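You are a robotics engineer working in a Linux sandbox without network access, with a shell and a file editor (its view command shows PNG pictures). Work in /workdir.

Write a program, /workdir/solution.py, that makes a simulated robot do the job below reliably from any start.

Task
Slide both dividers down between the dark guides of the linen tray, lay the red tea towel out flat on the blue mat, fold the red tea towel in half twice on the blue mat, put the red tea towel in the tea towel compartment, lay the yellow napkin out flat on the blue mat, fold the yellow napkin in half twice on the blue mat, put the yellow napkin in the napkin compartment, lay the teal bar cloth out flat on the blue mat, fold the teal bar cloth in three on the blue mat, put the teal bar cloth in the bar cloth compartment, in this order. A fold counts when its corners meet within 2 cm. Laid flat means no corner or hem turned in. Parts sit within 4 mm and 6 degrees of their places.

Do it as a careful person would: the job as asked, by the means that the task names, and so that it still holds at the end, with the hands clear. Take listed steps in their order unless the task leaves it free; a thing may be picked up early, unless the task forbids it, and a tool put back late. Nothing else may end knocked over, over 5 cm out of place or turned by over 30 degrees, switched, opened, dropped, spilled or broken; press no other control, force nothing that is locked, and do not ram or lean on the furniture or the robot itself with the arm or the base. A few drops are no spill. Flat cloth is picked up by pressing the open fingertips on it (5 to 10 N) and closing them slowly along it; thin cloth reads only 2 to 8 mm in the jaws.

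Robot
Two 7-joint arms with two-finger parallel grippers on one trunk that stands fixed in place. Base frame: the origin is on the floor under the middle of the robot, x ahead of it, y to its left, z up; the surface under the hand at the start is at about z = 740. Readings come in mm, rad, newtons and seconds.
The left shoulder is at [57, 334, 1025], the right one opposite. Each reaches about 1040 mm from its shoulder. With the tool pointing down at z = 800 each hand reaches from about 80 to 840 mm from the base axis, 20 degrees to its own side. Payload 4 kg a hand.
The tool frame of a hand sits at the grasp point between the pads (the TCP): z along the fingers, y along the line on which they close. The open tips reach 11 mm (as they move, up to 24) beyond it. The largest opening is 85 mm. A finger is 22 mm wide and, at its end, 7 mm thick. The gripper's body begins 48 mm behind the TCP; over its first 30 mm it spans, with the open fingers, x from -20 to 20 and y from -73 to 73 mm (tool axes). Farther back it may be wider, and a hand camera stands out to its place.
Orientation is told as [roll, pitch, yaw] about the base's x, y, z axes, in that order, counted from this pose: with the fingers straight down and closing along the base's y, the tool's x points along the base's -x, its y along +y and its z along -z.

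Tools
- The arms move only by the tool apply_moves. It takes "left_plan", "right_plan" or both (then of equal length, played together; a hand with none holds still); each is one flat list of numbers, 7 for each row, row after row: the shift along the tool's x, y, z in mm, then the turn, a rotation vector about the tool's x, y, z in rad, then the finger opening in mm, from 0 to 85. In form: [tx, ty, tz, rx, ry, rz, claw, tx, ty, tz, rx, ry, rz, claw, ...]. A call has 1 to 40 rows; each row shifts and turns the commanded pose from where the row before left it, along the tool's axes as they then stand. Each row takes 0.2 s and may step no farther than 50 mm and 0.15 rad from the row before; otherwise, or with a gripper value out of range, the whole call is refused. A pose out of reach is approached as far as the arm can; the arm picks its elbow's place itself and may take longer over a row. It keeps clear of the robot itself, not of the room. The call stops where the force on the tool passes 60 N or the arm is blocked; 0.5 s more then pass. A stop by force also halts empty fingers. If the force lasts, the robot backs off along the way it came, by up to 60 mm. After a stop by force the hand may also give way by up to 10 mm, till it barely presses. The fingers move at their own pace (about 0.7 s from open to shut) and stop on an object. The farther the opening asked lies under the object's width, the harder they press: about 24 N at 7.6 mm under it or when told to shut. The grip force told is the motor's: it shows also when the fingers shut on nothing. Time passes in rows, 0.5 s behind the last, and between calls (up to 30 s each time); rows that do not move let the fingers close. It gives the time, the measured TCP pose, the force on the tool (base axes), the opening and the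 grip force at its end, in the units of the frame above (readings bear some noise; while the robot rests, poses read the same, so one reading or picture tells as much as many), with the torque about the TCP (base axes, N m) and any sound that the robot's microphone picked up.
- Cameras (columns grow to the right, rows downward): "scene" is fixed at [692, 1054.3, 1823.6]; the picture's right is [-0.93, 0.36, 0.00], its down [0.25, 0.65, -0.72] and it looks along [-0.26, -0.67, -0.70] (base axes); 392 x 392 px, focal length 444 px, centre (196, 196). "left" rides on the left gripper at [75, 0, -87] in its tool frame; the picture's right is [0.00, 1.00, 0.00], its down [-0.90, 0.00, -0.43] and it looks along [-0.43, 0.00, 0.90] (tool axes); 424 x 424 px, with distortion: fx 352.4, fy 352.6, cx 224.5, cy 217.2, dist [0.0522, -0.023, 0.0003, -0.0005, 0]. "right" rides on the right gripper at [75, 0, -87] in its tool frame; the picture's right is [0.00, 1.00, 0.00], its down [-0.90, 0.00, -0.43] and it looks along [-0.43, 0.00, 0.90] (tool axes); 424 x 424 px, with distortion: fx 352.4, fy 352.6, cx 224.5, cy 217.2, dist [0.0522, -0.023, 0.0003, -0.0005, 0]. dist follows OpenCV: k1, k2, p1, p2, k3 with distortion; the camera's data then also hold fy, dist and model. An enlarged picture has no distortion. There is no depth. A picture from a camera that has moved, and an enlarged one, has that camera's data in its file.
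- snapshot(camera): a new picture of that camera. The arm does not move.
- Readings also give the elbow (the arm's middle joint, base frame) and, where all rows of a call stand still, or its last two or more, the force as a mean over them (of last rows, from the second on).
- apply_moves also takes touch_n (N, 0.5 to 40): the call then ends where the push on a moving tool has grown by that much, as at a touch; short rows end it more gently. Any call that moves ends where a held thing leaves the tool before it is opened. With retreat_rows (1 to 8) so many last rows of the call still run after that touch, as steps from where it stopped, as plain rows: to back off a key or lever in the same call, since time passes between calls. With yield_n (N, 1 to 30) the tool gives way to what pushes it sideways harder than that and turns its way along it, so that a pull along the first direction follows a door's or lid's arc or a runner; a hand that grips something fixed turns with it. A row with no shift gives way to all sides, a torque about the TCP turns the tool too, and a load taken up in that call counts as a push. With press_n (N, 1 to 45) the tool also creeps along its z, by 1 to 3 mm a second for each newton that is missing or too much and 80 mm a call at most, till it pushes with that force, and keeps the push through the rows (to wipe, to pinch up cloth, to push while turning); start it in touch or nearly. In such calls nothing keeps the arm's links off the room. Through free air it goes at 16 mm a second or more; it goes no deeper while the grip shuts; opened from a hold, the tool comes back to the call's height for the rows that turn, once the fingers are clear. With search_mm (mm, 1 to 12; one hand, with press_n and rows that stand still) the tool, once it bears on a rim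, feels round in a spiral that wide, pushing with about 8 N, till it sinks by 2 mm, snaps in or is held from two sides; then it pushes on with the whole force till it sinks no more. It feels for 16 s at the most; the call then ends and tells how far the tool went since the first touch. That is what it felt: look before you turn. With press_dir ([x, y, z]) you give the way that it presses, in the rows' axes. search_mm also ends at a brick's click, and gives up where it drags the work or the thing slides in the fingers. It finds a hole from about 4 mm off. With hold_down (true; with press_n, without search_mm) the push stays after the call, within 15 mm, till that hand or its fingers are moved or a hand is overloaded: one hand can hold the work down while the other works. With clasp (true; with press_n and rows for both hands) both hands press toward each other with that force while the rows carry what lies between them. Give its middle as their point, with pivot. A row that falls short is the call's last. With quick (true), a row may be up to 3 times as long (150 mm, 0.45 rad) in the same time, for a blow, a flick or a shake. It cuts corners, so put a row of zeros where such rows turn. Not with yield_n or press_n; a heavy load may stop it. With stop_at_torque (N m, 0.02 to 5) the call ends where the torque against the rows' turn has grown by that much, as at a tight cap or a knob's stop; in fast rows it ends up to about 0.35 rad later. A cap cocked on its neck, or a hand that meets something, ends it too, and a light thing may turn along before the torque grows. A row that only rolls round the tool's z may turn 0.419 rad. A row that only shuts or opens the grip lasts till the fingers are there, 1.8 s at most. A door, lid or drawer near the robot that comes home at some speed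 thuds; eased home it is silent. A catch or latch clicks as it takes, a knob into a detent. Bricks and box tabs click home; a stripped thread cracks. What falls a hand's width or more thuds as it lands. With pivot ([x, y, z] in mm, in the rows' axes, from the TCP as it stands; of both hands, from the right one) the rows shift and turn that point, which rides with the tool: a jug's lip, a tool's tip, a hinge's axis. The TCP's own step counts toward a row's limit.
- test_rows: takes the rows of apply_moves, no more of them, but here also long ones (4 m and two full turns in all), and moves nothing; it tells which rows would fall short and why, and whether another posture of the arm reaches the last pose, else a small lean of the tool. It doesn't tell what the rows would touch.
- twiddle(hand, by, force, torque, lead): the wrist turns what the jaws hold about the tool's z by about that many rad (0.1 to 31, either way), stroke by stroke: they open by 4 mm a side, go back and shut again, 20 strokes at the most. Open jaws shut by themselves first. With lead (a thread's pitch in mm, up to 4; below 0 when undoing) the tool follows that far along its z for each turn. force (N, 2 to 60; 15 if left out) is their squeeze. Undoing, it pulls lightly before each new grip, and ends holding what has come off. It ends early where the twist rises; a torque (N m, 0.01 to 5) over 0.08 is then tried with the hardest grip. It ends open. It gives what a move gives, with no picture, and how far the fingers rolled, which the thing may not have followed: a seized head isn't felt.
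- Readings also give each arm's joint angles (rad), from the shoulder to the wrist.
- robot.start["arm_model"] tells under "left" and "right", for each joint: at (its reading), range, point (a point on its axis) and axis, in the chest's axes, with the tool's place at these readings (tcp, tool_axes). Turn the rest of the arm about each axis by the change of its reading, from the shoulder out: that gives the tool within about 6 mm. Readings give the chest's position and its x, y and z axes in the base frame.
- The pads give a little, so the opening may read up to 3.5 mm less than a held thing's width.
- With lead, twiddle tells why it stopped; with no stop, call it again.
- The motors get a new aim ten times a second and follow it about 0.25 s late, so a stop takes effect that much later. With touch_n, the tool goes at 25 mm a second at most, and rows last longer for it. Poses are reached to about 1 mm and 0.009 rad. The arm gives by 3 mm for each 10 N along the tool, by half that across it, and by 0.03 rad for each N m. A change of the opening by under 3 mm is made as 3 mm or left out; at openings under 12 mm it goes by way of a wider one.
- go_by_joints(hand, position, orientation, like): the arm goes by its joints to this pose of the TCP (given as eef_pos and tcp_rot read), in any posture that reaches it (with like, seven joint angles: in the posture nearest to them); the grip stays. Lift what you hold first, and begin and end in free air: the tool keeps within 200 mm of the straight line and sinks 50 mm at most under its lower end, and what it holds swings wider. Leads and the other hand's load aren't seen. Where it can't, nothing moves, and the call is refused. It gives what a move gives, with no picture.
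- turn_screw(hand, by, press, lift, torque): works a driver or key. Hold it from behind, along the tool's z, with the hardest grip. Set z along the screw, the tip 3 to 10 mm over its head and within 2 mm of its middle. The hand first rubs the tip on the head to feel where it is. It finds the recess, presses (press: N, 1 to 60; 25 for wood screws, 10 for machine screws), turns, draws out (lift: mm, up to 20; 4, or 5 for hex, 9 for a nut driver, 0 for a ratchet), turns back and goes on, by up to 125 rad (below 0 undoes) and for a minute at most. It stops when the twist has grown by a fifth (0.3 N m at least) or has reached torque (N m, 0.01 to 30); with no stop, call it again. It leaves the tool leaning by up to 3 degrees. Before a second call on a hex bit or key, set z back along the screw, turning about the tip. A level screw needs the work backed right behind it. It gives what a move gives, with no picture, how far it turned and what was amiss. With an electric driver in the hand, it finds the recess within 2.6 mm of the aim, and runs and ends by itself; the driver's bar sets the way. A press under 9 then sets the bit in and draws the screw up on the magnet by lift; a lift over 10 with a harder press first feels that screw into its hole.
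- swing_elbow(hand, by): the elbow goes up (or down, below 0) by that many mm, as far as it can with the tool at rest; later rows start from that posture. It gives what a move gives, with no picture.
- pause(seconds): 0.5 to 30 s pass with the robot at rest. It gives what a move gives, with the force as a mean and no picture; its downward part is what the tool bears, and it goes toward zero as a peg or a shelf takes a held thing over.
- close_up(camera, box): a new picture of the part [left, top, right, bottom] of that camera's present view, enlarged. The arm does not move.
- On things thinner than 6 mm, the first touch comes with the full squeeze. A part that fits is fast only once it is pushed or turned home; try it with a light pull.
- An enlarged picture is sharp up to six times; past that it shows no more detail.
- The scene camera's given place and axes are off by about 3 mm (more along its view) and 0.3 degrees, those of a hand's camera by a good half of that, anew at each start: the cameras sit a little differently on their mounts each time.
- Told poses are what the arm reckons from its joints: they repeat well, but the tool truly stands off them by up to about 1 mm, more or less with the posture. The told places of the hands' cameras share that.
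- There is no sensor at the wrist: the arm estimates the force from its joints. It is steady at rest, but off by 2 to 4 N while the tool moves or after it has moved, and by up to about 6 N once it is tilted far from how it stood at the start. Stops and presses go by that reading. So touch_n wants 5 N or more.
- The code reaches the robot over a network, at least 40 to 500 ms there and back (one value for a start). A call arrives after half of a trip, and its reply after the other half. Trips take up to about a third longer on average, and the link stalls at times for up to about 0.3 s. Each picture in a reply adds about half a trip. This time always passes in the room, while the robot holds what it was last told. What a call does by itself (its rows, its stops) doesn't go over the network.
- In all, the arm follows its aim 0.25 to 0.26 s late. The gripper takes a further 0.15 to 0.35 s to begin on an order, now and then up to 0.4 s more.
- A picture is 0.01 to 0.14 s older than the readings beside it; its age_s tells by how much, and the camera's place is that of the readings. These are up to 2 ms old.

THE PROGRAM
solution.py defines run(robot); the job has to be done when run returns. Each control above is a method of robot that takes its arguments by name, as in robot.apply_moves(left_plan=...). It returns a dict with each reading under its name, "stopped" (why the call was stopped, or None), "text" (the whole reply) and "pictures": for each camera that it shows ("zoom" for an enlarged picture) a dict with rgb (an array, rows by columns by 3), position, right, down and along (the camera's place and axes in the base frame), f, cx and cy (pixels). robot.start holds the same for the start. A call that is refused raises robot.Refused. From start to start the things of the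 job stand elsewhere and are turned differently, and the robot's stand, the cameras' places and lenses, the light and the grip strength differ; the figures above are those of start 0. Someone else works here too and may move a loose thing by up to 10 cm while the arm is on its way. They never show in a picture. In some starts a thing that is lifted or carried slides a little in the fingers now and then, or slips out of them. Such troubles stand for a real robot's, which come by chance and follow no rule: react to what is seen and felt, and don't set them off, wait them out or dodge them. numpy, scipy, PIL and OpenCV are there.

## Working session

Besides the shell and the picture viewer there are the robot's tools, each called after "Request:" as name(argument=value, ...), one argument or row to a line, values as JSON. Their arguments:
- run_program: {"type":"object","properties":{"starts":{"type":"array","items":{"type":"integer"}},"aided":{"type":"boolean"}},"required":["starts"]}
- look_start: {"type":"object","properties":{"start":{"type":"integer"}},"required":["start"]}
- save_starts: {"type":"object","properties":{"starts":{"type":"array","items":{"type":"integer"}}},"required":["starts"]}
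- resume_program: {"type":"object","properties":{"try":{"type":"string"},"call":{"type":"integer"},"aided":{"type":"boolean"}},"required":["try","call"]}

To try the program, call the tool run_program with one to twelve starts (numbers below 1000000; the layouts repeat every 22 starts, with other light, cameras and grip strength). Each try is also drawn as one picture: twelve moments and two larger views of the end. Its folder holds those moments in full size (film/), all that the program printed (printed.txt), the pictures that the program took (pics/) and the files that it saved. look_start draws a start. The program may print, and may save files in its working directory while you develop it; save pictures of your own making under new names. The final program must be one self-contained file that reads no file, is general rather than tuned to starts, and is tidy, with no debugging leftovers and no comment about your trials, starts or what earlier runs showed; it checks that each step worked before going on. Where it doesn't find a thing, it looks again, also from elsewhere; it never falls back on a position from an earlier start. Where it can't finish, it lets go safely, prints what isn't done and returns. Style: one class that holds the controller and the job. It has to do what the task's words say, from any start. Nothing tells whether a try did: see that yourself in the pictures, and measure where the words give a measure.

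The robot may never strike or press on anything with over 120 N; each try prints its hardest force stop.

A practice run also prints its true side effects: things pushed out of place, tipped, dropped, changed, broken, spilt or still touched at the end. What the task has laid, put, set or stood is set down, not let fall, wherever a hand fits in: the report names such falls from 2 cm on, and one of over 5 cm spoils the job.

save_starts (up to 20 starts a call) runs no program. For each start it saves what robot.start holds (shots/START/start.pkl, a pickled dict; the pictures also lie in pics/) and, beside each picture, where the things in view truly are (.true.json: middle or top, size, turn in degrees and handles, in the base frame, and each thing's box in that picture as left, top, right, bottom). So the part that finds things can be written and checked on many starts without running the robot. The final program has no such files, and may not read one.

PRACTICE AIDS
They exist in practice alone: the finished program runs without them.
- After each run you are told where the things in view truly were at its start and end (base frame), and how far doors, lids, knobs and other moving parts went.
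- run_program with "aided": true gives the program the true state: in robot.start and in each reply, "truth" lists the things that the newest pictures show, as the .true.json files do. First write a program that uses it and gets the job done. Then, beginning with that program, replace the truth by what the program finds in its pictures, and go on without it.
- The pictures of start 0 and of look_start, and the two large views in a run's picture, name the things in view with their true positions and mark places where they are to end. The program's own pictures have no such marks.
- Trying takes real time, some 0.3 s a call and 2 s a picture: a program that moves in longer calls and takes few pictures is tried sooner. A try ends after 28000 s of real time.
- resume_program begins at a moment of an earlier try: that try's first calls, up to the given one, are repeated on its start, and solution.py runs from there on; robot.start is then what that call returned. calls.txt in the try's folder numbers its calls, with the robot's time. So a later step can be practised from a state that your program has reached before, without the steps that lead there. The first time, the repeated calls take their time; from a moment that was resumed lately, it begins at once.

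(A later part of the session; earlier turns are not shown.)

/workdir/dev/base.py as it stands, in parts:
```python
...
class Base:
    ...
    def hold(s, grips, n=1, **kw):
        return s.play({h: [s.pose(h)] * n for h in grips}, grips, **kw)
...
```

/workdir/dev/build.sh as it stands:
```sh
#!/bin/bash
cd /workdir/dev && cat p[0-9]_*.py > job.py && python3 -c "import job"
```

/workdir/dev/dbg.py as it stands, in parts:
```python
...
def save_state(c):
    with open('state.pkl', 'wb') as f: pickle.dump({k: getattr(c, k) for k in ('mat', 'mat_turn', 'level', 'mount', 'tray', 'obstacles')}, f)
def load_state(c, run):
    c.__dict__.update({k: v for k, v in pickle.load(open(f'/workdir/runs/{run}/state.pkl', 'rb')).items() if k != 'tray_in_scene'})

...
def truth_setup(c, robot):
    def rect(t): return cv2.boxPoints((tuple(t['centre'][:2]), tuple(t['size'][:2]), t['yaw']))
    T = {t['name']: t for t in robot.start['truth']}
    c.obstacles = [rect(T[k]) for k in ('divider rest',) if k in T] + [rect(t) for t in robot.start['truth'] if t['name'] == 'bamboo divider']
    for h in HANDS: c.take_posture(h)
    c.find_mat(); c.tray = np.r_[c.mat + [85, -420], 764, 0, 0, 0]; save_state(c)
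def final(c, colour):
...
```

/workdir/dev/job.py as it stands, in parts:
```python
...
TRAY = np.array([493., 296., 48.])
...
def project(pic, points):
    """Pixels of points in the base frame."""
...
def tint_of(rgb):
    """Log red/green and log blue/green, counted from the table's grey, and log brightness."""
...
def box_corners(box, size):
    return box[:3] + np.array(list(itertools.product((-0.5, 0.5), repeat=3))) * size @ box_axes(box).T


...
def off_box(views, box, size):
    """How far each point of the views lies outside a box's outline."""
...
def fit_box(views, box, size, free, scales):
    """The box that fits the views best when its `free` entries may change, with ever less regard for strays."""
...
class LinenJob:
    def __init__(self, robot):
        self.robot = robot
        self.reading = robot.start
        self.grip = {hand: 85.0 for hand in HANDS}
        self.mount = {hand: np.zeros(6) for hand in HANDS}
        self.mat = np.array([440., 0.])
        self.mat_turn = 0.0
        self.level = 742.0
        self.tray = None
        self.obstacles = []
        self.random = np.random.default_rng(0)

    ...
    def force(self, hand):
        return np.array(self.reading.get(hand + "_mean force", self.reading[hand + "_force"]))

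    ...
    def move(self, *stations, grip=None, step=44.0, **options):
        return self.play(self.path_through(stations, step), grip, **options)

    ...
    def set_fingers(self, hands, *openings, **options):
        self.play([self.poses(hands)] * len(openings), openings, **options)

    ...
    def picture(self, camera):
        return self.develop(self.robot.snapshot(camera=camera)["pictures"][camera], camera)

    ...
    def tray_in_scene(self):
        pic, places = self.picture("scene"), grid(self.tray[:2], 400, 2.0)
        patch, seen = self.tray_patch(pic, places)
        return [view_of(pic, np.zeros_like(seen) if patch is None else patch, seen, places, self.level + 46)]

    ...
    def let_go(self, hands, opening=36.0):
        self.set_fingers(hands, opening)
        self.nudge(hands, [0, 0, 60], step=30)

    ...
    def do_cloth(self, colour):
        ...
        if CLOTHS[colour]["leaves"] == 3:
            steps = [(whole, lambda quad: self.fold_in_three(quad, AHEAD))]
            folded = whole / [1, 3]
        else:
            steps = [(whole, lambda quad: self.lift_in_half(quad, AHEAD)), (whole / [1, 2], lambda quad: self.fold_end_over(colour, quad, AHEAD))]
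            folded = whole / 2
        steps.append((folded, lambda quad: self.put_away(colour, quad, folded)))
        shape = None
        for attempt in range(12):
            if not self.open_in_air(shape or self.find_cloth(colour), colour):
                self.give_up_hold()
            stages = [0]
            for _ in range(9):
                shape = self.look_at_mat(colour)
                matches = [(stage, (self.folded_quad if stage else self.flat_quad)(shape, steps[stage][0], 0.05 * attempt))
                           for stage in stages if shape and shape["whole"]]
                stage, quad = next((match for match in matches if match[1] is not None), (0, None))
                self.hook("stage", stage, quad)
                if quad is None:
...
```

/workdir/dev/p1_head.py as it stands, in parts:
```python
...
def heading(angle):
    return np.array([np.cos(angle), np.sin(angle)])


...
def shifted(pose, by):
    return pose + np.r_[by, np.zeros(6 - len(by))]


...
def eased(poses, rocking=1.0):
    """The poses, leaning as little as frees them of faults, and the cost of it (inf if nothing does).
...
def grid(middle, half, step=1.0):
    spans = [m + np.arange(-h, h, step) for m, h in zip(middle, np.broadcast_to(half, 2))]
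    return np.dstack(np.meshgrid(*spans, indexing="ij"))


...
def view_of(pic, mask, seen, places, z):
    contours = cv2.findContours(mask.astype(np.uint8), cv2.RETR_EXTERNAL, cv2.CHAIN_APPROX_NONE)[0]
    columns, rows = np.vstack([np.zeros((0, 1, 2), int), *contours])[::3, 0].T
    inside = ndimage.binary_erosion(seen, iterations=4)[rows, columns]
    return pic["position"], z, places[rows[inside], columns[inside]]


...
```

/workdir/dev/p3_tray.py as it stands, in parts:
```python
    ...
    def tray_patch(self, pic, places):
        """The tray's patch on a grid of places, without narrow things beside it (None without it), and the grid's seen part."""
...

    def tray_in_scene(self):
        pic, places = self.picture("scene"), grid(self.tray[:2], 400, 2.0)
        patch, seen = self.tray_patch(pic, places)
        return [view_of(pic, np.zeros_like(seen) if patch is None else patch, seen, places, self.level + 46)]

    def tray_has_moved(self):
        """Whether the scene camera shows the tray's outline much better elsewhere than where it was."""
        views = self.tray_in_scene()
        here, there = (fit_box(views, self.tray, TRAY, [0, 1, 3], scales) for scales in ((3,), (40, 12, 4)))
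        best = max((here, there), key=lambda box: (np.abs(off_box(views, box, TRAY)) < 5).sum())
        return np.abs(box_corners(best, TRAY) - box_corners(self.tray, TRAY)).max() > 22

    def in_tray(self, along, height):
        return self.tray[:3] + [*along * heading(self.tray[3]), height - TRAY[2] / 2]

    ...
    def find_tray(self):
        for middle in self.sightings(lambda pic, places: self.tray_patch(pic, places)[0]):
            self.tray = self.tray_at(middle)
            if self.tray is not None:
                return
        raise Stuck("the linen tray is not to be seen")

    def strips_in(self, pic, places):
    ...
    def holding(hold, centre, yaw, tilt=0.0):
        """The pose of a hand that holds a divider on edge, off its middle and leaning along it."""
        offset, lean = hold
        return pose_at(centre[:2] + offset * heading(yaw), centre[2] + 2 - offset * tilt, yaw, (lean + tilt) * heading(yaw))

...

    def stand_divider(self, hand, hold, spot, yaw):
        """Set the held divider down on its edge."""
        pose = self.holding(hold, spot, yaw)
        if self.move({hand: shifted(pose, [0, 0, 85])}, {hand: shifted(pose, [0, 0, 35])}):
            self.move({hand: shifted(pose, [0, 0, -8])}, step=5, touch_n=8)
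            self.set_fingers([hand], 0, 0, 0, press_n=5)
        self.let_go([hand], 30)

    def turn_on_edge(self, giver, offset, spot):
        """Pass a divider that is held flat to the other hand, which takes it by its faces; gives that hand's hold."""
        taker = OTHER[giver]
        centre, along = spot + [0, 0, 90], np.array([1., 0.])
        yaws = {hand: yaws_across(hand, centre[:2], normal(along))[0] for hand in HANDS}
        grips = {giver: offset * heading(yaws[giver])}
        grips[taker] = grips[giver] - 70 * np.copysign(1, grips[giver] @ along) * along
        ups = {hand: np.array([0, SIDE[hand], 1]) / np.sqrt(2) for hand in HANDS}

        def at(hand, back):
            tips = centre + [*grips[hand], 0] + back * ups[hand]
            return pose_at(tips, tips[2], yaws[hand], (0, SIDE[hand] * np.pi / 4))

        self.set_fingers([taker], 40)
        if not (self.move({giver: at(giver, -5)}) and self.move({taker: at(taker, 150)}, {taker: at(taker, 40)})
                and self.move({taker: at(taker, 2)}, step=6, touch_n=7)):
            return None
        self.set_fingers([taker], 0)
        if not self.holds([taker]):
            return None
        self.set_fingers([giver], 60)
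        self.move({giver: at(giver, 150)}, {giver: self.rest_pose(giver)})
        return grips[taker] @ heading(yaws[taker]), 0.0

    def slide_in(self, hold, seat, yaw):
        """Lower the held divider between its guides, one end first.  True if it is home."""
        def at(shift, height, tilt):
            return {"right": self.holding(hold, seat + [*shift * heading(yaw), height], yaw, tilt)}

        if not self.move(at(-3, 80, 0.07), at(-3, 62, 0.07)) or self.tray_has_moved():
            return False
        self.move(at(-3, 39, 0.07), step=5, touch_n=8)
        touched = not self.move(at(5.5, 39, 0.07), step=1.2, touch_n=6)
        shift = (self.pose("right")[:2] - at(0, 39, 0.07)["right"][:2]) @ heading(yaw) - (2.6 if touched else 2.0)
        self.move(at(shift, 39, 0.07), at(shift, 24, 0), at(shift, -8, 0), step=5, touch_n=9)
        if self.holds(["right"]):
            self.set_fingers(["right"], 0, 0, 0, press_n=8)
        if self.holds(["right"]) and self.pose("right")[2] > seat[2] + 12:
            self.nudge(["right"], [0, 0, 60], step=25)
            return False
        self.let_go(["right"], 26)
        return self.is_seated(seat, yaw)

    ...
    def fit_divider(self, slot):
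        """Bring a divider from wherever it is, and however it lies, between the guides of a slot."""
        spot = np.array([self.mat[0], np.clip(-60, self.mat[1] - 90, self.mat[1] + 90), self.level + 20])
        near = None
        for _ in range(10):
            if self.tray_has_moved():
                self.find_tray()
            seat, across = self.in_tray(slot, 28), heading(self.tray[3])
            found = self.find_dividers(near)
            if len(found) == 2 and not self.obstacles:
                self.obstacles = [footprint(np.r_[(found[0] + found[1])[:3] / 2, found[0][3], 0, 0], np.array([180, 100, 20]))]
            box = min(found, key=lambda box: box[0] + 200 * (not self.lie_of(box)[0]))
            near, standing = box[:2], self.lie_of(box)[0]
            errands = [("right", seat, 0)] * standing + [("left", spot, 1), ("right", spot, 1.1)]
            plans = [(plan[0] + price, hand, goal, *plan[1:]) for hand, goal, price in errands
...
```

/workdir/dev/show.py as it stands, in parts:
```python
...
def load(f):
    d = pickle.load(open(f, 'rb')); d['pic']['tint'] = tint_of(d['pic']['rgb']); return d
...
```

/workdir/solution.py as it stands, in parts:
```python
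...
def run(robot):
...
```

```bash
cd /workdir/runs && for s in 84 85 86 87 88 89 90 91 92 93 95; do echo "== $s"; grep -A8 "> slide_in" 061_start$s/log.txt | grep -E "slide_in|touch_n" | head -12 | sed -E 's/j\[[^]]*\]//; s/the force on.*//' | cut -c1-150; done 2>/dev/null | head -120
```

```text
== 84
[ 38    77  102] > slide_in [0, 0] [ 585.99 -510.98  768.  ] -4.71
[ 41    85  113]     . apply 5 {'touch_n': 8} r[ 586 -512  832] w6.0 F[ 0.3 -0.7 -1.1] 
[ 42    87  116]     . apply 8 {'touch_n': 6} r[ 586 -505  834] w6.0 F[-0.8 -5.  -0.6] 
[ 43    90  120]     . apply 11 {'touch_n': 9} r[ 586 -508  793] w6.0 F[ 1.2 -1.4  1.7]  stopped in row 11 (right hand): 
[ 66   121  157] > slide_in [0, -0.20] [ 404.99 -510.98  768.  ] -4.71
[ 69   126  163]     . apply 5 {'touch_n': 8} r[ 406 -518  834] w6.0 F[ 0.8 -0.3  0.2] 
[ 70   128  166]     . apply 8 {'touch_n': 6} r[ 406 -515  834] w6.0 F[ 1.5 -2.1 -1.2]  stopped in row 7 (right hand): 
[ 71   130  169]     . apply 11 {'touch_n': 9} r[ 405 -519  812] w6.0 F[ 2.  -0.8 -0.2]  stopped in row 7 (right hand): 
[ 91   161  206] > slide_in [0, 0] [ 404.99 -510.98  768.  ] -4.71
[ 94   168  218]     . apply 5 {'touch_n': 8} r[ 405 -512  834] w6.0 F[ 0.3 -0.6  0. ] 
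[ 95   170  221]     . apply 7 {'touch_n': 6} r[ 405 -505  833] w6.0 F[-0.5 -3.3 -0.5] 
[ 96   173  226]     . apply 11 {'touch_n': 9} r[ 405 -507  794] w6.0 F[1.5 0.  0.6]  stopped in row 11 (right hand): 
== 85
[ 38    89  114] > slide_in [0, 0] [ 536.35 -411.2   768.  ] -4.71
[ 41    97  128]     . apply 5 {'touch_n': 8} r[ 536 -412  834] w6.1 F[ 0.1 -3.2  0.3] 
[ 42   100  132]     . apply 7 {'touch_n': 6} r[ 537 -407  834] w6.1 F[-0.9 -6.   0.5] 
[ 43   103  137]     . apply 11 {'touch_n': 9} r[ 536 -410  795] w6.1 F[-1.3 -5.5  1.3]  stopped in row 11 (right hand): 
[ 66   143  187] > slide_in [0, 0] [ 355.35 -411.28  768.  ] -4.71
[ 69   151  199]     . apply 5 {'touch_n': 8} r[ 355 -413  833] w6.1 F[ 1.3 -1.6  2.7] 
[ 70   154  202]     . apply 8 {'touch_n': 6} r[ 356 -408  834] w6.1 F[ 1.  -0.8 -0.6]  stopped in row 8 (right hand): 
[ 71   156  205]     . apply 11 {'touch_n': 9} r[ 356 -412  814] w6.1 F[-0.3 -1.5  3. ]  stopped in row 7 (right hand): 
[ 91   192  249] > slide_in [0, 0] [ 355.35 -411.28  768.  ] -4.71
[ 94   200  262]     . apply 5 {'touch_n': 8} r[ 356 -413  833] w6.1 F[ 2.4 -0.8 -0.4] 
[ 95   202  265]     . apply 8 {'touch_n': 6} r[ 356 -413  834] w6.1 F[-0.5  0.1 -0.4]  stopped in row 4 (right hand): 
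[ 96   204  268]     . apply 11 {'touch_n': 9} r[ 355 -417  814] w6.1 F[-0.1 -0.7  2.1]  stopped in row 7 (right hand): 
== 86
[ 38    81  106] > slide_in [0, 0] [ 584.99 -408.84  768.  ] -4.71
[ 41    85  114]     . apply 5 {'touch_n': 8} r[ 585 -410  834] w6.1 F[ 0.4 -0.6  1.5] 
[ 42    88  117]     . apply 7 {'touch_n': 6} r[ 586 -403  834] w6.1 F[-0.4 -3.3 -0.1] 
[ 43    90  122]     . apply 11 {'touch_n': 9} r[ 585 -407  794] w6.1 F[ 0.  -1.8  2.7]  stopped in row 11 (right hand): 
[ 84   167  221] > slide_in [0, 0] [ 403.99 -408.93  768.  ] -4.71
[ 87   175  232]     . apply 5 {'touch_n': 8} r[ 404 -410  833] w6.1 F[ 0.3 -0.3  1.5] 
[ 88   177  236]     . apply 7 {'touch_n': 6} r[ 404 -405  834] w6.1 F[ 0.4 -0.8 -0.1]  stopped in row 7 (right hand): 
[ 89   180  240]     . apply 11 {'touch_n': 9} r[ 405 -410  794] w6.1 F[0.9 0.7 2.6]  stopped in row 11 (right hand): 
== 87
[ 38    85  106] > slide_in [0, -0.20] [ 583.55 -407.69  768.  ] -4.71
[ 41    92  116]     . apply 5 {'touch_n': 8} r[ 584 -416  834] w5.9 F[-1.5 -0.5 -0.8] 
[ 42    94  119]     . apply 9 {'touch_n': 6} r[ 584 -412  833] w5.9 F[ 0.7 -1.7 -1.3]  stopped in row 8 (right hand): 
[ 43    98  124]     . apply 11 {'touch_n': 9} r[ 584 -416  792] w5.9 F[ 1.4 -0.5 -0.1]  stopped in row 11 (right hand): 
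[ 66   142  171] > slide_in [0, -0.40] [ 402.55 -407.4   768.  ] -4.71
[ 69   148  180]     . apply 5 {'touch_n': 8} r[ 403 -418  833] w5.9 F[ 1.3 -1.5 -1.1] 
[ 70   150  183]     . apply 7 {'touch_n': 6} r[ 403 -415  833] w5.9 F[ 0.9 -1.5 -0.3]  stopped in row 7 (right hand): 
[ 71   153  186]     . apply 11 {'touch_n': 9} r[ 403 -420  812] w5.9 F[ 1.3 -2.4 -0.2]  stopped in row 7 (right hand): 
[ 91   188  229] > slide_in [0, 0] [ 402.55 -407.4   768.  ] -4.71
[ 94   196  243]     . apply 5 {'touch_n': 8} r[ 402 -408  833] w5.9 F[ 1.3 -0.7 -0.1] 
[ 95   198  246]     . apply 7 {'touch_n': 6} r[ 402 -407  834] w5.9 F[ 0.6 -1.4  0.5]  stopped in row 5 (right hand): 
[ 96   201  252]     . apply 11 {'touch_n': 9} r[ 403 -412  794] w5.9 F[ 1.2 -0.6  0.2]  stopped in row 11 (right hand): 
== 88
[ 38    73  100] > slide_in [0, -0.20] [ 585.69 -410.78  768.  ] -4.71
[ 41    78  109]     . apply 5 {'touch_n': 8} r[ 586 -416  834] w6.0 F[-1.1 -0.6 -1.1] 
[ 42    80  112]     . apply 7 {'touch_n': 6} r[ 586 -416  834] w6.0 F[-1.  -1.6 -0.6]  stopped in row 6 (right hand): 
[ 43    82  116]     . apply 11 {'touch_n': 9} r[ 586 -420  814] w6.0 F[ 0.4 -1.4  0.2]  stopped in row 8 (right hand): 
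[ 63   112  161] > slide_in [0, 0] [ 585.69 -410.78  768.  ] -4.71
[ 66   119  172]     . apply 5 {'touch_n': 8} r[ 585 -412  834] w6.0 F[-0.5  0.   0.4] 
[ 67   121  175]     . apply 8 {'touch_n': 6} r[ 585 -405  834] w6.0 F[-1.1 -4.  -0.5] 
[ 68   124  179]     . apply 11 {'touch_n': 9} r[ 585 -408  794] w6.0 F[-0.7 -1.6  0.8]  stopped in row 11 (right hand): 
[ 91   154  214] > slide_in [0, -0.40] [ 404.69 -410.86  768.  ] -4.71
[ 94   159  221]     . apply 5 {'touch_n': 8} r[ 405 -422  832] w6.0 F[ 0.1 -1.5 -1.4] 
[ 95   161  224]     . apply 8 {'touch_n': 6} r[ 404 -416  833] w6.0 F[-0.3 -6.7 -0.8] 
[ 96   164  228]     . apply 11 {'touch_n': 9} r[ 405 -418  792] w6.0 F[-0.2 -2.3  0.3]  stopped in row 11 (right hand): 
== 89
[ 38    87  117] > slide_in [0, -0.20] [ 636.95 -461.9   768.  ] -4.71
[ 41    93  127]     . apply 5 {'touch_n': 8} r[ 638 -468  832] w5.9 F[-0.5 -1.5  0.3] 
[ 42    95  131]     . apply 7 {'touch_n': 6} r[ 636 -467  833] w5.9 F[ 0.7 -1.7  1.1]  stopped in row 6 (right hand): 
[ 43    97  135]     . apply 11 {'touch_n': 9} r[ 638 -471  813] w5.9 F[-1.  -1.8  2.4]  stopped in row 8 (right hand): 
[ 63   134  186] > slide_in [0, 0] [ 636.95 -461.9   768.  ] -4.71
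[ 66   142  198]     . apply 5 {'touch_n': 8} r[ 636 -462  832] w5.9 F[-0.3 -1.2 -0.1] 
[ 67   145  201]     . apply 7 {'touch_n': 6} r[ 637 -461  833] w5.9 F[-1.  -2.6 -0.9]  stopped in row 7 (right hand): 
[ 68   147  204]     . apply 11 {'touch_n': 9} r[ 637 -464  815] w5.9 F[-0.9 -1.6  1. ]  stopped in row 7 (right hand): 
[ 88   184  247] > slide_in [0, 0] [ 636.95 -461.9   768.  ] -4.71
[ 91   193  262]     . apply 5 {'touch_n': 8} r[ 636 -463  832] w5.9 F[-1.  -1.1  1.1] 
[ 92   195  265]     . apply 7 {'touch_n': 6} r[ 637 -459  834] w5.9 F[-0.6 -6.6  1. ] 
[ 93   197  269]     . apply 11 {'touch_n': 9} r[ 638 -463  814] w5.9 F[-0.2 -3.   0.3]  stopped in row 8 (right hand): 
== 90
[ 38    75   98] > slide_in [0, 0] [ 585.47 -407.99  768.  ] -4.71
[ 41    80  104]     . apply 5 {'touch_n': 8} r[ 585 -410  833] w6.1 F[ 1.  -2.6 -0.2] 
[ 42    82  107]     . apply 8 {'touch_n': 6} r[ 586 -409  834] w6.1 F[-0.3  0.3  1. ]  stopped in row 7 (right hand): 
[ 43    84  110]     . apply 11 {'touch_n': 9} r[ 586 -414  816] w6.1 F[0.2 0.  0.8]  stopped in row 6 (right hand): 
[ 72   139  171] > slide_in [0, 0] [ 586.03 -406.89  768.  ] -4.71
[ 75   147  182]     . apply 5 {'touch_n': 8} r[ 586 -408  833] w6.1 F[-0.8  0.1 -0.7] 
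[ 76   149  184]     . apply 7 {'touch_n': 6} r[ 586 -405  833] w6.1 F[ 1.4 -1.9  0.1]  stopped in row 7 (right hand): 
[ 77   152  188]     . apply 11 {'touch_n': 9} r[ 587 -409  794] w6.1 F[0.6 0.7 0.8]  stopped in row 11 (right hand): 
[127   243  309] > slide_in [0, 0] [ 405.05 -407.86  768.  ] -4.71
[130   250  322]     . apply 5 {'touch_n': 8} r[ 405 -409  834] w6.1 F[ 1.1  0.2 -0.1] 
[131   252  325]     . apply 7 {'touch_n': 6} r[ 405 -406  834] w6.1 F[-0.3 -0.4  0.4]  stopped in row 6 (right hand): 
[132   255  329]     . apply 11 {'touch_n': 9} r[ 405 -410  800] w6.1 F[ 0.5 -1.4  2.8]  stopped in row 10 (right hand): 
== 91
[ 38    78  105] > slide_in [0, 0] [ 586.13 -508.68  768.  ] -4.71
[ 41    85  118]     . apply 5 {'touch_n': 8} r[ 586 -510  833] w6.1 F[0.8 1.3 0.2] 
[ 42    87  121]     . apply 7 {'touch_n': 6} r[ 586 -504  834] w6.1 F[ 1.  -1.9  0.1] 
[ 43    90  126]     . apply 11 {'touch_n': 9} r[ 586 -507  794] w6.1 F[0.7 0.6 2.3]  stopped in row 11 (right hand): 
[ 66   125  176] > slide_in [0, 0] [ 405.13 -508.74  768.  ] -4.71
[ 69   132  188]     . apply 5 {'touch_n': 8} r[ 406 -510  833] w6.1 F[0.7 1.7 0.5] 
[ 70   135  191]     . apply 7 {'touch_n': 6} r[ 406 -504  834] w6.1 F[-0.4  1.2 -0.5]  stopped in row 7 (right hand): 
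[ 71   138  195]     . apply 11 {'touch_n': 9} r[ 405 -508  795] w6.1 F[ 0.6  1.8 -1.1]  stopped in row 11 (right hand): 
== 92
[ 38    80  109] > slide_in [0, 0] [ 586.63 -510.14  768.  ] -4.71
[ 41    87  120]     . apply 5 {'touch_n': 8} r[ 587 -511  834] w5.9 F[ 0.8  0.  -0.7] 
[ 42    89  123]     . apply 7 {'touch_n': 6} r[ 586 -505  834] w5.9 F[-0.8 -3.1 -0.3] 
[ 43    92  129]     . apply 11 {'touch_n': 9} r[ 586 -508  793] w5.9 F[-1.5 -2.8 -0.2]  stopped in row 11 (right hand): 
[ 66   126  168] > slide_in [0, -0.20] [ 405.63 -510.45  768.  ] -4.71
[ 69   131  177]     . apply 5 {'touch_n': 8} r[ 406 -517  833] w5.9 F[-0.7  0.7  0.2] 
[ 70   134  180]     . apply 8 {'touch_n': 6} r[ 405 -511  835] w5.9 F[-0.6 -1.1 -0.8]  stopped in row 8 (right hand): 
[ 71   137  185]     . apply 11 {'touch_n': 9} r[ 405 -515  793] w5.9 F[-0.8 -0.3  0.3]  stopped in row 11 (right hand): 
== 93
[ 38    76  103] > slide_in [0, 0] [ 586.36 -509.24  768.  ] -4.71
[ 41    83  121]     . apply 5 {'touch_n': 8} r[ 587 -511  833] w6.1 F[0.8 0.8 1.7] 
[ 42    85  124]     . apply 8 {'touch_n': 6} r[ 587 -510  834] w6.1 F[ 2.  -1.6  1.4]  stopped in row 7 (right hand): 
[ 43    88  130]     . apply 11 {'touch_n': 9} r[ 586 -514  794] w6.1 F[-1.1  0.5 -0.7]  stopped in row 11 (right hand): 
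[ 66   120  175] > slide_in [0, -0.20] [ 405.36 -509.6   768.  ] -4.71
[ 69   124  184]     . apply 5 {'touch_n': 8} r[ 406 -516  834] w6.1 F[-0.2  1.9  0. ] 
[ 70   127  188]     . apply 8 {'touch_n': 6} r[ 405 -510  834] w6.1 F[ 1.2 -0.3  0.2]  stopped in row 8 (right hand): 
[ 71   130  193]     . apply 11 {'touch_n': 9} r[ 406 -515  793] w6.1 F[ 0.8 -0.9 -0.2]  stopped in row 11 (right hand): 
== 95
[ 46    84  118] > slide_in [0, 0] [ 635.12 -460.15  768.  ] -4.71
[ 49    91  130]     . apply 5 {'touch_n': 8} r[ 635 -462  832] w6.1 F[0.8 0.5 0.6] 
[ 50    93  134]     . apply 8 {'touch_n': 6} r[ 635 -457  834] w6.1 F[ 1.  -4.2 -0.5] 
[ 51    96  140]     . apply 11 {'touch_n': 9} r[ 636 -460  794] w6.1 F[ 0.9  0.9 -0.3]  stopped in row 11 (right hand): 
[ 74   131  190] > slide_in [0, -0.40] [ 454.12 -459.98  768.  ] -4.71
```

```bash
cd /workdir/runs && python3 - <<'E'
import pickle,glob,numpy as np
for s in (84,85,86,87,88,89,90,91,92,93,95):
    fs=sorted(glob.glob(f'061_start{s}/shot*_tray_has_moved.pkl'))
    out=[]
    for f in fs[:6]:
        d=pickle.load(open(f,'rb'))
        t=[t for t in d['truth'] if 'tray' in t['name']]
        out.append([ (x['centre'][:2], x.get('yaw')) for x in t][:1])
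    import subprocess
    print(s, subprocess.run(f"grep '< tray_at' 061_start{s}/log.txt | head -1", shell=True, capture_output=True, text=True).stdout.strip()[16:], out)
E
head -c 1500 061_start89/printed.txt
```

```text
84  < tray_at [ 525.49 -510.98  764.      6.28    0.      0.  ] [[([525.0, -510.0], -90.0)], [([525.0, -510.0], -90.0)], [([525.0, -510.0], -90.0)], [([525.0, -510.0], -90.0)], [], [([525.0, -510.0], -90.0)]]
85  < tray_at [ 475.85 -411.23  764.      6.28    0.      0.  ] [[([475.0, -410.0], -90.0)], [([475.0, -410.0], -90.0)], [([475.0, -410.0], -90.0)], [([475.0, -410.0], -90.0)], [([475.0, -409.0], -90.0)], [([475.0, -409.0], -90.0)]]
86  < tray_at [ 524.49 -408.87  764.      6.28    0.      0.  ] [[([525.0, -410.0], -90.0)], [([525.0, -410.0], -90.0)], [([525.0, -410.0], -90.0)], [([525.0, -410.0], -90.0)], [([525.0, -410.0], -90.0)], []]
87  < tray_at [ 523.05 -407.59  764.      6.28    0.      0.  ] [[([525.0, -410.0], -90.0)], [([525.0, -410.0], -90.0)], [([525.0, -410.0], -90.0)], [([525.0, -410.0], -90.0)], [([525.0, -410.0], -90.0)], [([525.0, -410.0], -90.0)]]
88  < tray_at [ 525.19 -410.81  764.      6.28    0.      0.  ] [[([525.0, -410.0], -90.0)], [([525.0, -410.0], -90.0)], [([525.0, -410.0], -90.0)], [([525.0, -410.0], -90.0)], [([525.0, -410.0], -90.0)], [([525.0, -410.0], -90.0)]]
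89  < tray_at [ 576.45 -461.94  764.      0.      0.      0.  ] [[([575.0, -460.0], -90.0)], [([575.0, -460.0], -90.0)], [([575.0, -460.0], -90.0)], [([575.0, -460.0], -90.0)], [([575.0, -459.0], -90.0)], [([575.0, -459.0], -90.0)]]
90  < tray_at [ 524.97 -408.18  764.      6.29    0.      0.  ] [[([525.0, -410.0], -90.0)], [([525.0, -410.0], -90.0)], [([525.0, -409.0], -90.0)], [([525.0, -409.0], -90.0)], [([525.0, -409.0], -90.0)], [([525.0, -409.0], -90.0)]]
91  < tray_at [ 525.63 -508.7   764.      6.28    0.      0.  ] [[([525.0, -510.0], -90.0)], [([525.0, -510.0], -90.0)], [([525.0, -510.0], -90.0)], [([525.0, -510.0], -90.0)], []]
92  < tray_at [ 526.13 -510.24  764.      6.28    0.      0.  ] [[([525.0, -510.0], -90.0)], [([525.0, -510.0], -90.0)], [([525.0, -510.0], -90.0)], [([525.0, -510.0], -90.0)], []]
93  < tray_at [ 525.86 -509.36  764.      6.29    0.      0.  ] [[([525.0, -510.0], -90.0)], [([525.0, -510.0], -90.0)], [([525.0, -510.0], -90.0)], [([525.0, -510.0], -90.0)], [], []]
95  < tray_at [ 574.62 -460.09  764.      6.28    0.      0.  ] [[([575.0, -460.0], -90.0)], [([575.0, -460.0], -90.0)], [([575.0, -460.0], -90.0)], [([575.0, -460.0], -90.0)], []]
EXC Stuck('a divider does not go between its guides')
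```

```bash
cd /workdir/runs && grep -E "tray_has_moved (True|False)|< tray_at|< take_div|< slide_in" 061_start94/log.txt | cut -c1-120 | head -50; ls 061_start94/*tray_has* | head -30
```

```text
[ 24    46   65] < tray_at [ 524.57 -210.66  764.      6.28    0.      0.  ]
[ 25    46   65] < tray_has_moved False
[ 38    64   92] < take_divider True
[ 40    70  104] < tray_has_moved True
[ 40    70  104] < slide_in False
[ 46    80  118] < tray_has_moved True
[ 55   103  142] < tray_at [ 543.41 -426.52  764.     -0.      0.      0.  ]
[ 67   122  162] < take_divider True
[ 68   123  164] < slide_in False
[ 69   123  165] < tray_has_moved True
[ 82   156  198] < tray_at [ 543.26 -426.5   764.     -0.      0.      0.  ]
[ 95   174  221] < take_divider True
[ 97   177  228] < tray_has_moved True
[ 97   177  228] < slide_in False
[103   186  240] < tray_has_moved True
[126   245  311] < tray_at [ 543.25 -426.83  764.     -0.      0.      0.  ]
[138   266  338] < take_divider True
[151   294  377] < tray_has_moved True
[174   355  438] < tray_at [ 542.82 -426.56  764.      6.28    0.      0.  ]
[186   377  463] < take_divider True
[188   382  472] < tray_has_moved True
[188   382  472] < slide_in False
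[194   392  486] < tray_has_moved True
061_start94/shot015_tray_has_moved.pkl
061_start94/shot022_tray_has_moved.pkl
061_start94/shot023_tray_has_moved.pkl
061_start94/shot034_tray_has_moved.pkl
061_start94/shot048_tray_has_moved.pkl
061_start94/shot049_tray_has_moved.pkl
061_start94/shot067_tray_has_moved.pkl
061_start94/shot085_tray_has_moved.pkl
061_start94/shot086_tray_has_moved.pkl
```

```bash
cd /workdir/dev && cat show.py views.py | head -70; cat > t8.py <<'E'
import pickle, sys, cv2, numpy as np
from job import *
class R: start={}
c=LinenJob(R()); ims=[]
for f in ('034','048','049'):
    d=pickle.load(open(f'../runs/061_start94/shot{f}_tray_has_moved.pkl','rb'))
    pic=dict(d['pic']); pic['tint']=tint_of(pic['rgb']); c.level=d['level']; c.mat=d['mat']
    c.tray=np.array([543.3,-426.5,764,0,0,0.]); c.picture=lambda cam: pic
    views=c.tray_in_scene()
    here, there = (fit_box(views, c.tray, TRAY, [0, 1, 3], scales) for scales in ((3,), (40, 12, 4)))
    print(f, [t['centre'] for t in d['truth'] if 'tray' in t['name']], here.round(2), there.round(2), [(np.abs(off_box(views, b, TRAY)) < 5).sum() for b in (c.tray,here,there)], len(views[0][2]))
    im=cv2.resize(pic['rgb'],None,fx=3,fy=3,interpolation=cv2.INTER_CUBIC)
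    for p in project(pic,np.c_[views[0][2],np.full(len(views[0][2]),views[0][1])]): cv2.circle(im,tuple((p*3).astype(int)),1,(0,255,0),-1)
    for p in project(pic,box_corners(c.tray,TRAY)): cv2.circle(im,tuple((p*3).astype(int)),3,(255,0,0),-1)
    ims.append(im[200:700,150:700])
cv2.imwrite('v.png',np.hstack(ims)[...,::-1])
E
python3 t8.py
```

```text
import sys, glob, pickle, os
sys.path.insert(0, '/workdir/dev')
import numpy as np, cv2
import job
from job import *
def load(f):
    d = pickle.load(open(f, 'rb')); d['pic']['tint'] = tint_of(d['pic']['rgb']); return d
def top(pic, middle, half=220, z=744., step=1.0):
    P = grid(middle, half, step)
    u = project(pic, np.dstack([P, np.full(P.shape[:2], z)])).astype(np.float32) - .5
    im = cv2.remap(pic['rgb'], u, None, cv2.INTER_LINEAR)
    im = np.clip(im * 1.35, 0, 255).astype(np.uint8)
    return im, lambda p: (int(round((p[1] - P[0, 0, 1]) / step)), int(round((p[0] - P[0, 0, 0]) / step)))
def shot(d, n): return load(glob.glob(f'{d}/shot{n:03d}_*.pkl')[0])
def look(f, half=220, step=1.25, label=True):
    L = pickle.load(open(f, 'rb')); d = os.path.dirname(f); sh = L['shape']
    im, px = top(shot(d, L['shots'][0])['pic'], sh['middle'], half, step=step)
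    for p in sh['outline'][::5]: cv2.circle(im, px(p), 0, (255, 255, 255))
    for c in sh.get('corners', []):
        cv2.circle(im, px(c['tip']), 2, (0, 255, 0), -1); x, y = px(c['tip'] - 26 * c['inward'])
        h = c.get('height')
        if label: cv2.putText(im, f"{np.degrees(c['angle']):.0f} h{'-' if h is None else int(h)}", (x - 20, y + 3), 0, .36, (0, 255, 0))
    if L['truth']:
        for j, p in enumerate(L['truth']['own_corners']):
            cv2.circle(im, px(p), 5, (255, 0, 255), 1); cv2.putText(im, str(j), (px(p)[0] + 5, px(p)[1]), 0, .36, (255, 120, 255))
    cv2.putText(im, f"{os.path.basename(d)} {os.path.basename(f)[4:7]} {L['truth'] and L['truth']['lies_open']}", (3, 12), 0, .4, (255, 255, 0))
    return im
def tile(ims, cols, out='/workdir/dev/v.png'):
    ims = list(ims); ims += [ims[0] * 0] * (-len(ims) % cols)
    cv2.imwrite(out, np.vstack([np.hstack(ims[k:k + cols]) for k in range(0, len(ims), cols)])[..., ::-1])
if __name__ == '__main__':
    tile([look(f, step=float(sys.argv[2])) for f in sys.argv[3:]], int(sys.argv[1]))
import sys; sys.path.insert(0,'/workdir/dev')
from show import *
def views(run, colour, first=0, last=99, n=300):
    ims=[]
    for f in sorted(glob.glob(f'/workdir/runs/{run}/view*.pkl'))[first:last]:
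        d=shot(f'/workdir/runs/{run}',int(f[-7:-4])); pic=d['pic']; eye,tips=pickle.load(open(f,'rb'))
        im=np.clip(pic['rgb']*1.5,0,255).astype(np.uint8).copy()
        for t in tips:
            u=project(pic,eye+t).astype(int)
            for k in (1,2): cv2.line(im,tuple(map(int,u[0])),tuple(map(int,u[k])),(0,255,0),1)
        for t in d['truth'] or []:
            if colour in t['name']:
                for p in t['own_corners']: cv2.circle(im,tuple(map(int,project(pic,np.array(p)))),4,(255,0,255),1)
        ims.append(cv2.resize(im[::-1,::-1][40:400,32:392],(n,n),interpolation=cv2.INTER_AREA))
    return ims
def pe(r,ks,n=300): return [cv2.resize(cv2.imread(f'/workdir/runs/{r}/peek{k:02d}.png')[:424,:,::-1],(n,n),interpolation=cv2.INTER_AREA) for k in ks]
def lk(r,k=-1,n=300,half=240): return [cv2.resize(look(sorted(glob.glob(f'/workdir/runs/{r}/look*.pkl'))[k],half=half,step=2*half/n,label=False),(n,n))]
def last_lay(r, n=240):
    P=sorted(glob.glob(f'/workdir/runs/{r}/peek*.png')); im=[cv2.imread(f)[...,::-1] for f in P[-3:]]
    R=lambda a: cv2.resize(a,(n,n),interpolation=cv2.INTER_AREA)
    return [R(im[0]),R(im[1][:424]),R(im[1][424:]),R(im[2])]+lk(r,n=n)
034 [] [ 5.4498e+02 -4.2892e+02  7.6400e+02  6.0000e-02  0.0000e+00  0.0000e+00] [ 5.4595e+02 -4.5709e+02  7.6400e+02  4.0000e-02  0.0000e+00  0.0000e+00] [np.int64(27), np.int64(59), np.int64(117)] 240
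048 [[544.0, -426.0, 763.0]] [ 5.4467e+02 -4.5423e+02  7.6400e+02  4.0000e-02  0.0000e+00  0.0000e+00] [ 5.4069e+02 -4.5133e+02  7.6400e+02  1.0000e-02  0.0000e+00  0.0000e+00] [np.int64(57), np.int64(171), np.int64(161)] 304
049 [] [ 5.4529e+02 -4.5654e+02  7.6400e+02  4.0000e-02  0.0000e+00  0.0000e+00] [ 5.4564e+02 -4.5659e+02  7.6400e+02  4.0000e-02  0.0000e+00  0.0000e+00] [np.int64(25), np.int64(105), np.int64(105)] 243
```

View /workdir/dev/v.png

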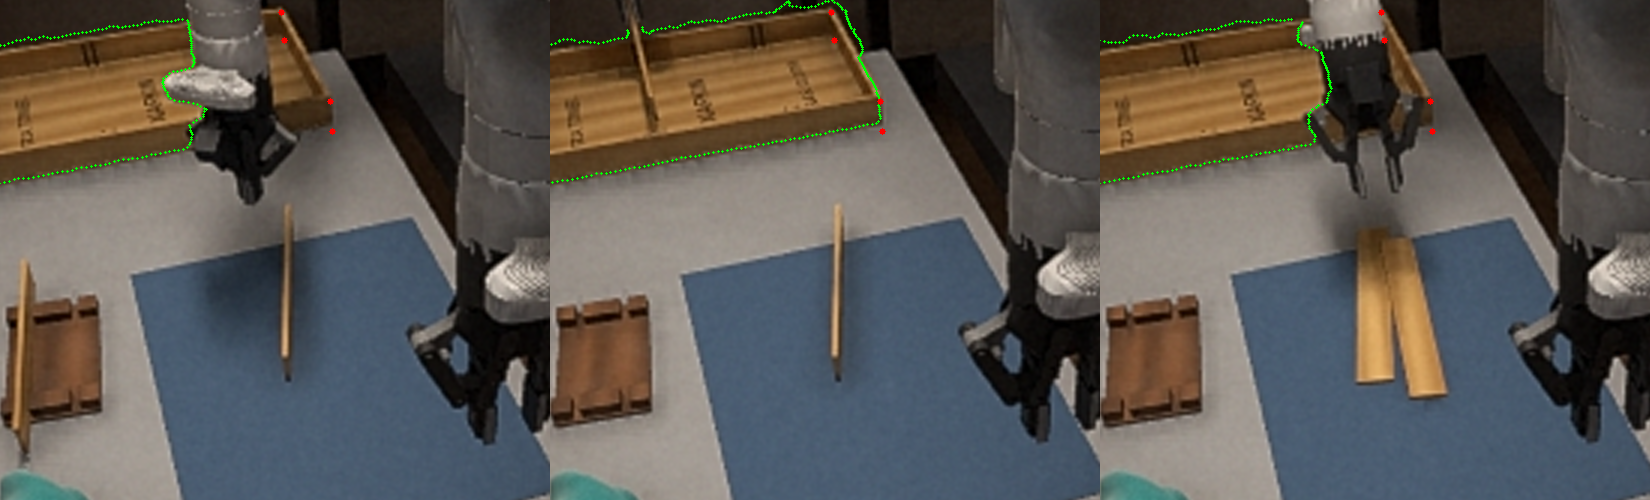

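```bash
cd /workdir/dev && cp p3_tray.py p3_061.txt && python3 - <<'E'
import re
s=open('p3_tray.py').read()
old=s[s.index("    def tray_in_scene(self):"):s.index("    def in_tray(self")]
new='''    def tray_in_scene(self):
        """The tray's box as the scene camera shows it."""
        pic, places = self.picture("scene"), grid(self.tray[:2], 400, 2.0)
        patch, seen = self.tray_patch(pic, places)
        views = [view_of(pic, np.zeros_like(seen) if patch is None else patch, seen, places, self.level + 46)]
        boxes = [fit_box(views, self.tray, TRAY, [0, 1, 3], scales) for scales in ((3,), (40, 12, 4))]
        return max(boxes, key=lambda box: (np.abs(off_box(views, box, TRAY)) < 5).sum())

    def tray_has_moved(self):
        corners = box_corners(self.tray_in_scene(), TRAY)
        return all(np.abs(corners - box_corners(box, TRAY)).max() > 22 for box in (self.tray, self.tray_as_shown))

'''
s=s.replace(old,new)
s=s.replace('''            if self.tray is not None:
                return
''','''            if self.tray is not None:
                self.tray_as_shown = self.tray_in_scene()
                return
''')
old=s[s.index("    def stand_divider(self"):s.index("    def turn_on_edge(self")]
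new='''    def bring_divider(self, hand, hold, centre, yaw):
        """Carry the held divider level to a place."""
        now = self.pose(hand)
        first = now[:3] - [*hold[0] * heading(now[3]), 0]
        return self.move(*[eased({hand: self.holding(hold, first + share * (centre - first), now[3] + share * (yaw - now[3]))})[0]
                           for share in np.linspace(0, 1, 2 + int(abs(yaw - now[3]) / 0.5))[1:]])

    def stand_divider(self, hand, hold, spot, yaw):
        """Set the held divider down on its edge."""
        pose = self.holding(hold, spot, yaw)
        if self.bring_divider(hand, hold, spot + [0, 0, 85], yaw) and self.move({hand: shifted(pose, [0, 0, 35])}):
            self.move({hand: shifted(pose, [0, 0, -8])}, step=5, touch_n=8)
            self.set_fingers([hand], 0, 0, 0, press_n=5)
        self.let_go([hand], 30)

'''
s=s.replace(old,new)
old=s[s.index("        if not self.move(at(-3, 80, 0.07)"):s.index("        self.move(at(shift, 39, 0.07), at(shift, 24, 0)")]
new='''        if not (self.bring_divider("right", hold, seat + [0, 0, 85], yaw) and self.move(at(-4, 62, 0.07))) or self.tray_has_moved():
            return False
        self.move(at(-4, 39, 0.07), step=5, touch_n=8)
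        self.move(at(-2, 39, 0.07))
        free = self.force("right")
        for shift in np.arange(-0.5, 9, 1.25):
            self.move(at(shift, 39, 0.07))
            if (free - self.force("right"))[:2] @ heading(yaw) > 4:
                break
        shift = (self.pose("right")[:2] - at(0, 39, 0.07)["right"][:2]) @ heading(yaw) - 2.2
'''
s=s.replace(old,new)
s=s.replace('''        for _ in range(10):
            if self.tray_has_moved():
''','''        for attempt in range(12):
            if attempt % 4 == 3 or self.tray_has_moved():
''')
open('p3_tray.py','w').write(s)
s=open('p1_head.py').read()
s=s.replace("        self.tray = None\n","        self.tray = self.tray_as_shown = None\n")
open('p1_head.py','w').write(s)
s=open('dbg.py').read()
s=s.replace("('mat', 'mat_turn', 'level', 'mount', 'tray', 'obstacles')}, f)","('mat', 'mat_turn', 'level', 'mount', 'tray', 'obstacles')}, f)")
s=s.replace("if k != 'tray_in_scene'})","if k != 'tray_in_scene'}); c.tray_as_shown = c.tray")
s=s.replace("c.tray = np.r_[c.mat + [85, -420], 764, 0, 0, 0]; save_state(c)","c.tray = c.tray_as_shown = np.r_[c.mat + [85, -420], 764, 0, 0, 0]; save_state(c)")
open('dbg.py','w').write(s)
E
./build.sh
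cd ../runs; for s in 84 85 86 87 88 90 91 92 93 95; do echo "== $s"; grep -E "> hang_up|< take_corner|> take_corner|RES choice|> give_up" 061_start$s/log.txt | cut -c1-150; done | head -120
```

```text
== 84
[108   191  250] > hang_up <shape area 26491 whole True mid [622. 327.]> red
[115   210  315] > take_corner right red
[139   236  411] RES choice {yaw: 3.86, spot: [  35.08  -22.   -311.3 ], roll: -0.14, slant: 0.38, cost: 1.45, risk: 0.15}
[145   246  448] < take_corner 0.38
[204   493 1165] > hang_up <shape area 69304 whole True mid [494. -49.]> red
[211   522 1231] > take_corner right red
[223   535 1273] RES choice {yaw: 3.58, spot: [  11.82  -13.6  -321.12], roll: -0.42, slant: 0.44, cost: 1.21, risk: 0.10}
[229   546 1307] < take_corner 0.44
[268   697 1731] > give_up_hold
== 85
[183   370  502] > hang_up <shape area 22626 whole True mid [347. 435.]> yellow
[190   391  580] > take_corner right yellow
[242   468  898] > give_up_hold
[256   504  937] > hang_up <shape area 15789 whole True mid [393.  -7.]> yellow
[263   529 1011] > take_corner right yellow
[299   580 1177] RES choice {yaw: 4.99, spot: [  54.24  -18.45 -284.99], roll: 0.28, slant: 0.37, cost: 1.40, risk: 0.00}
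[305   593 1211] < take_corner 0.37
[384   801 1759] > give_up_hold [left]
== 86
[101   200  270] > hang_up <shape area 16399 whole True mid [709. 179.]> teal
[108   222  349] > take_corner right teal
[128   248  454] RES choice {yaw: 4.63, spot: [  35.72  -11.1  -192.24], roll: 0.28, slant: 0.18, cost: 0.85, risk: 0.00}
[134   259  496] < take_corner 0.18
[192   407  938] > hang_up <shape area 25724 whole True mid [637. 429.]> red
[199   427 1016] > take_corner right red
[247   490 1285] > give_up_hold
[261   518 1354] > hang_up <shape area 17506 whole True mid [414.  37.]> red
[268   538 1424] > take_corner right red
[294   570 1547] RES choice {yaw: 2.23, spot: [  12.28  -71.16 -241.62], roll: 0.14, slant: 0.28, cost: 1.41, risk: 0.00}
[300   581 1591] < take_corner 0.28
== 87
[108   222  280] > hang_up <shape area 28860 whole True mid [656. 395.]> red
[115   245  356] > take_corner right red
[155   308  564] > give_up_hold
[169   346  619] > hang_up <shape area 13454 whole True mid [428.  44.]> red
[176   371  720] > take_corner right red
[224   440 1001] > give_up_hold
[238   473 1085] > hang_up <shape area 14577 whole True mid [440.  44.]> red
[245   494 1160] > take_corner right red
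[289   556 1405] RES choice {yaw: 0.60, spot: [   6.45  -23.54 -133.1 ], roll: 0.28, slant: 0.46, cost: 1.29, risk: 0.00}
[295   568 1448] < take_corner 0.46
== 88
[108   181  247] > hang_up <shape area 27895 whole True mid [415. 441.]> yellow
[115   200  318] > take_corner right yellow
[147   239  461] RES choice {yaw: 1.15, spot: [ -30.87  -10.65 -228.64], roll: -0.42, slant: 0.86, cost: 1.14, risk: 0.00}
[153   249  493] < take_corner 0.86
[236   433  944] > hang_up <shape area 27190 whole True mid [350.  17.]> yellow
[243   457 1021] > take_corner right yellow
[291   514 1245] > give_up_hold
[305   540 1290] > hang_up <shape area 11467 whole True mid [449.  56.]> yellow
[312   560 1358] > take_corner right yellow
[360   618 1597] > give_up_hold
[374   645 1654] > hang_up <shape area 12018 whole True mid [432.  67.]> yellow
[381   664 1717] > take_corner right yellow
[433   727 1982] > give_up_hold
== 90
[144   273  351] > hang_up <shape area 28645 whole True mid [649. 413.]> red
[151   297  424] > take_corner right red
[191   351  597] > give_up_hold
[205   379  649] > hang_up <shape area 16827 whole True mid [440.  29.]> red
[212   398  720] > take_corner right red
[264   465  961] > give_up_hold
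[278   490 1014] > hang_up <shape area 16640 whole True mid [451.  37.]> red
[285   515 1101] > take_corner right red
[329   570 1280] > give_up_hold
[343   594 1338] > hang_up <shape area 12773 whole True mid [461.  68.]> red
[350   615 1411] > take_corner right red
[378   651 1537] RES choice {yaw: 4.24, spot: [  31.22   15.49 -290.39], roll: 0.42, slant: 0.79, cost: 1.24, risk: 0.00}
[384   662 1570] < take_corner 0.79
== 91
[ 83   157  216] > hang_up <shape area 27110 whole True mid [424. 330.]> yellow
[ 90   178  273] > take_corner right yellow
[122   219  427] RES choice {yaw: 1.28, spot: [  29.26   29.66 -222.33], roll: 0.28, slant: 0.56, cost: 1.21, risk: 0.00}
[128   229  462] < take_corner 0.56
[322   638 1559] > hang_up <shape area 24702 whole True mid [345. -45.]> yellow
[329   657 1608] > take_corner right yellow
[353   684 1691] RES choice {yaw: 4.95, spot: [ -30.58  -27.58 -321.89], roll: -0.14, slant: 0.68, cost: 0.85, risk: 0.05}
[359   695 1720] < take_corner 0.68
[430   858 2141] > give_up_hold [left]
== 92
[ 83   156  206] > hang_up <shape area 16448 whole True mid [732.  59.]> teal
[ 90   178  271] > take_corner right teal
[134   239  474] > give_up_hold
[148   265  518] > hang_up <shape area 21690 whole True mid [450. -97.]> teal
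[155   289  581] > take_corner right teal
[187   331  710] RES choice {yaw: 0.40, spot: [ -30.29  -19.11 -195.09], roll: 0.14, slant: 0.68, cost: 1.04, risk: 0.10}
[193   342  744] < take_corner 0.68
[231   464 1079] > hang_up <shape area 23776 whole True mid [ 381. -107.]> teal
[238   489 1156] > take_corner right teal
[250   501 1191] RES choice {yaw: 1.91, spot: [  32.55  -45.9  -228.96], roll: -0.00, slant: 0.69, cost: 1.03, risk: 0.00}
[256   513 1223] < take_corner 0.69
[269   550 1333] > give_up_hold
[283   582 1395] > hang_up <shape area 14652 whole True mid [ 469. -162.]> teal
[290   607 1466] > take_corner right teal
[302   620 1505] RES choice {yaw: 2.07, spot: [  23.56  -45.89 -199.36], roll: -0.42, slant: 0.17, cost: 1.34, risk: 0.10}
[308   630 1537] < take_corner 0.17
== 93
[ 83   148  213] > hang_up <shape area 27802 whole True mid [632. 344.]> red
[ 90   166  266] > take_corner right red
[134   220  463] RES choice {yaw: 4.77, spot: [  46.91  -38.96 -295.15], roll: 0.00, slant: 0.29, cost: 1.61, risk: 0.10}
[140   231  497] < take_corner 0.29
[194   452 1132] > hang_up <shape area 74769 whole True mid [496. -84.]> red
[201   471 1187] > take_corner right red
[213   482 1223] RES choice {yaw: 2.93, spot: [  -3.43   52.87 -317.29], roll: -0.14, slant: 1.07, cost: 1.27, risk: 0.00}
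[219   492 1249] < take_corner 1.07
[249   601 1581] > give_up_hold
[263   634 1639] > hang_up <shape area 18126 whole True mid [ 429. -103.]> red
[270   654 1711] > take_corner right red
[302   692 1862] RES choice {yaw: 0.55, spot: [  53.02   25.57 -195.01], roll: 0.14, slant: 0.87, cost: 1.02, risk: 0.00}
[308   702 1894] < take_corner 0.87
== 95
[ 93   163  228] > hang_up <shape area 14655 whole False mid [808.  98.]> teal
[100   183  293] > take_corner right teal
[116   199  370] RES choice {yaw: 3.42, spot: [ -47.9   -47.61 -163.77], roll: 0.14, slant: 0.48, cost: 0.92, risk: 0.05}
[122   211  414] < take_corner 0.48
[180   350  857] > hang_up <shape area 29674 whole True mid [643. 383.]> red
[187   372  921] > take_corner right red
[231   428 1132] > give_up_hold
[245   457 1190] > hang_up <shape area 15588 whole True mid [484. -78.]> red
```

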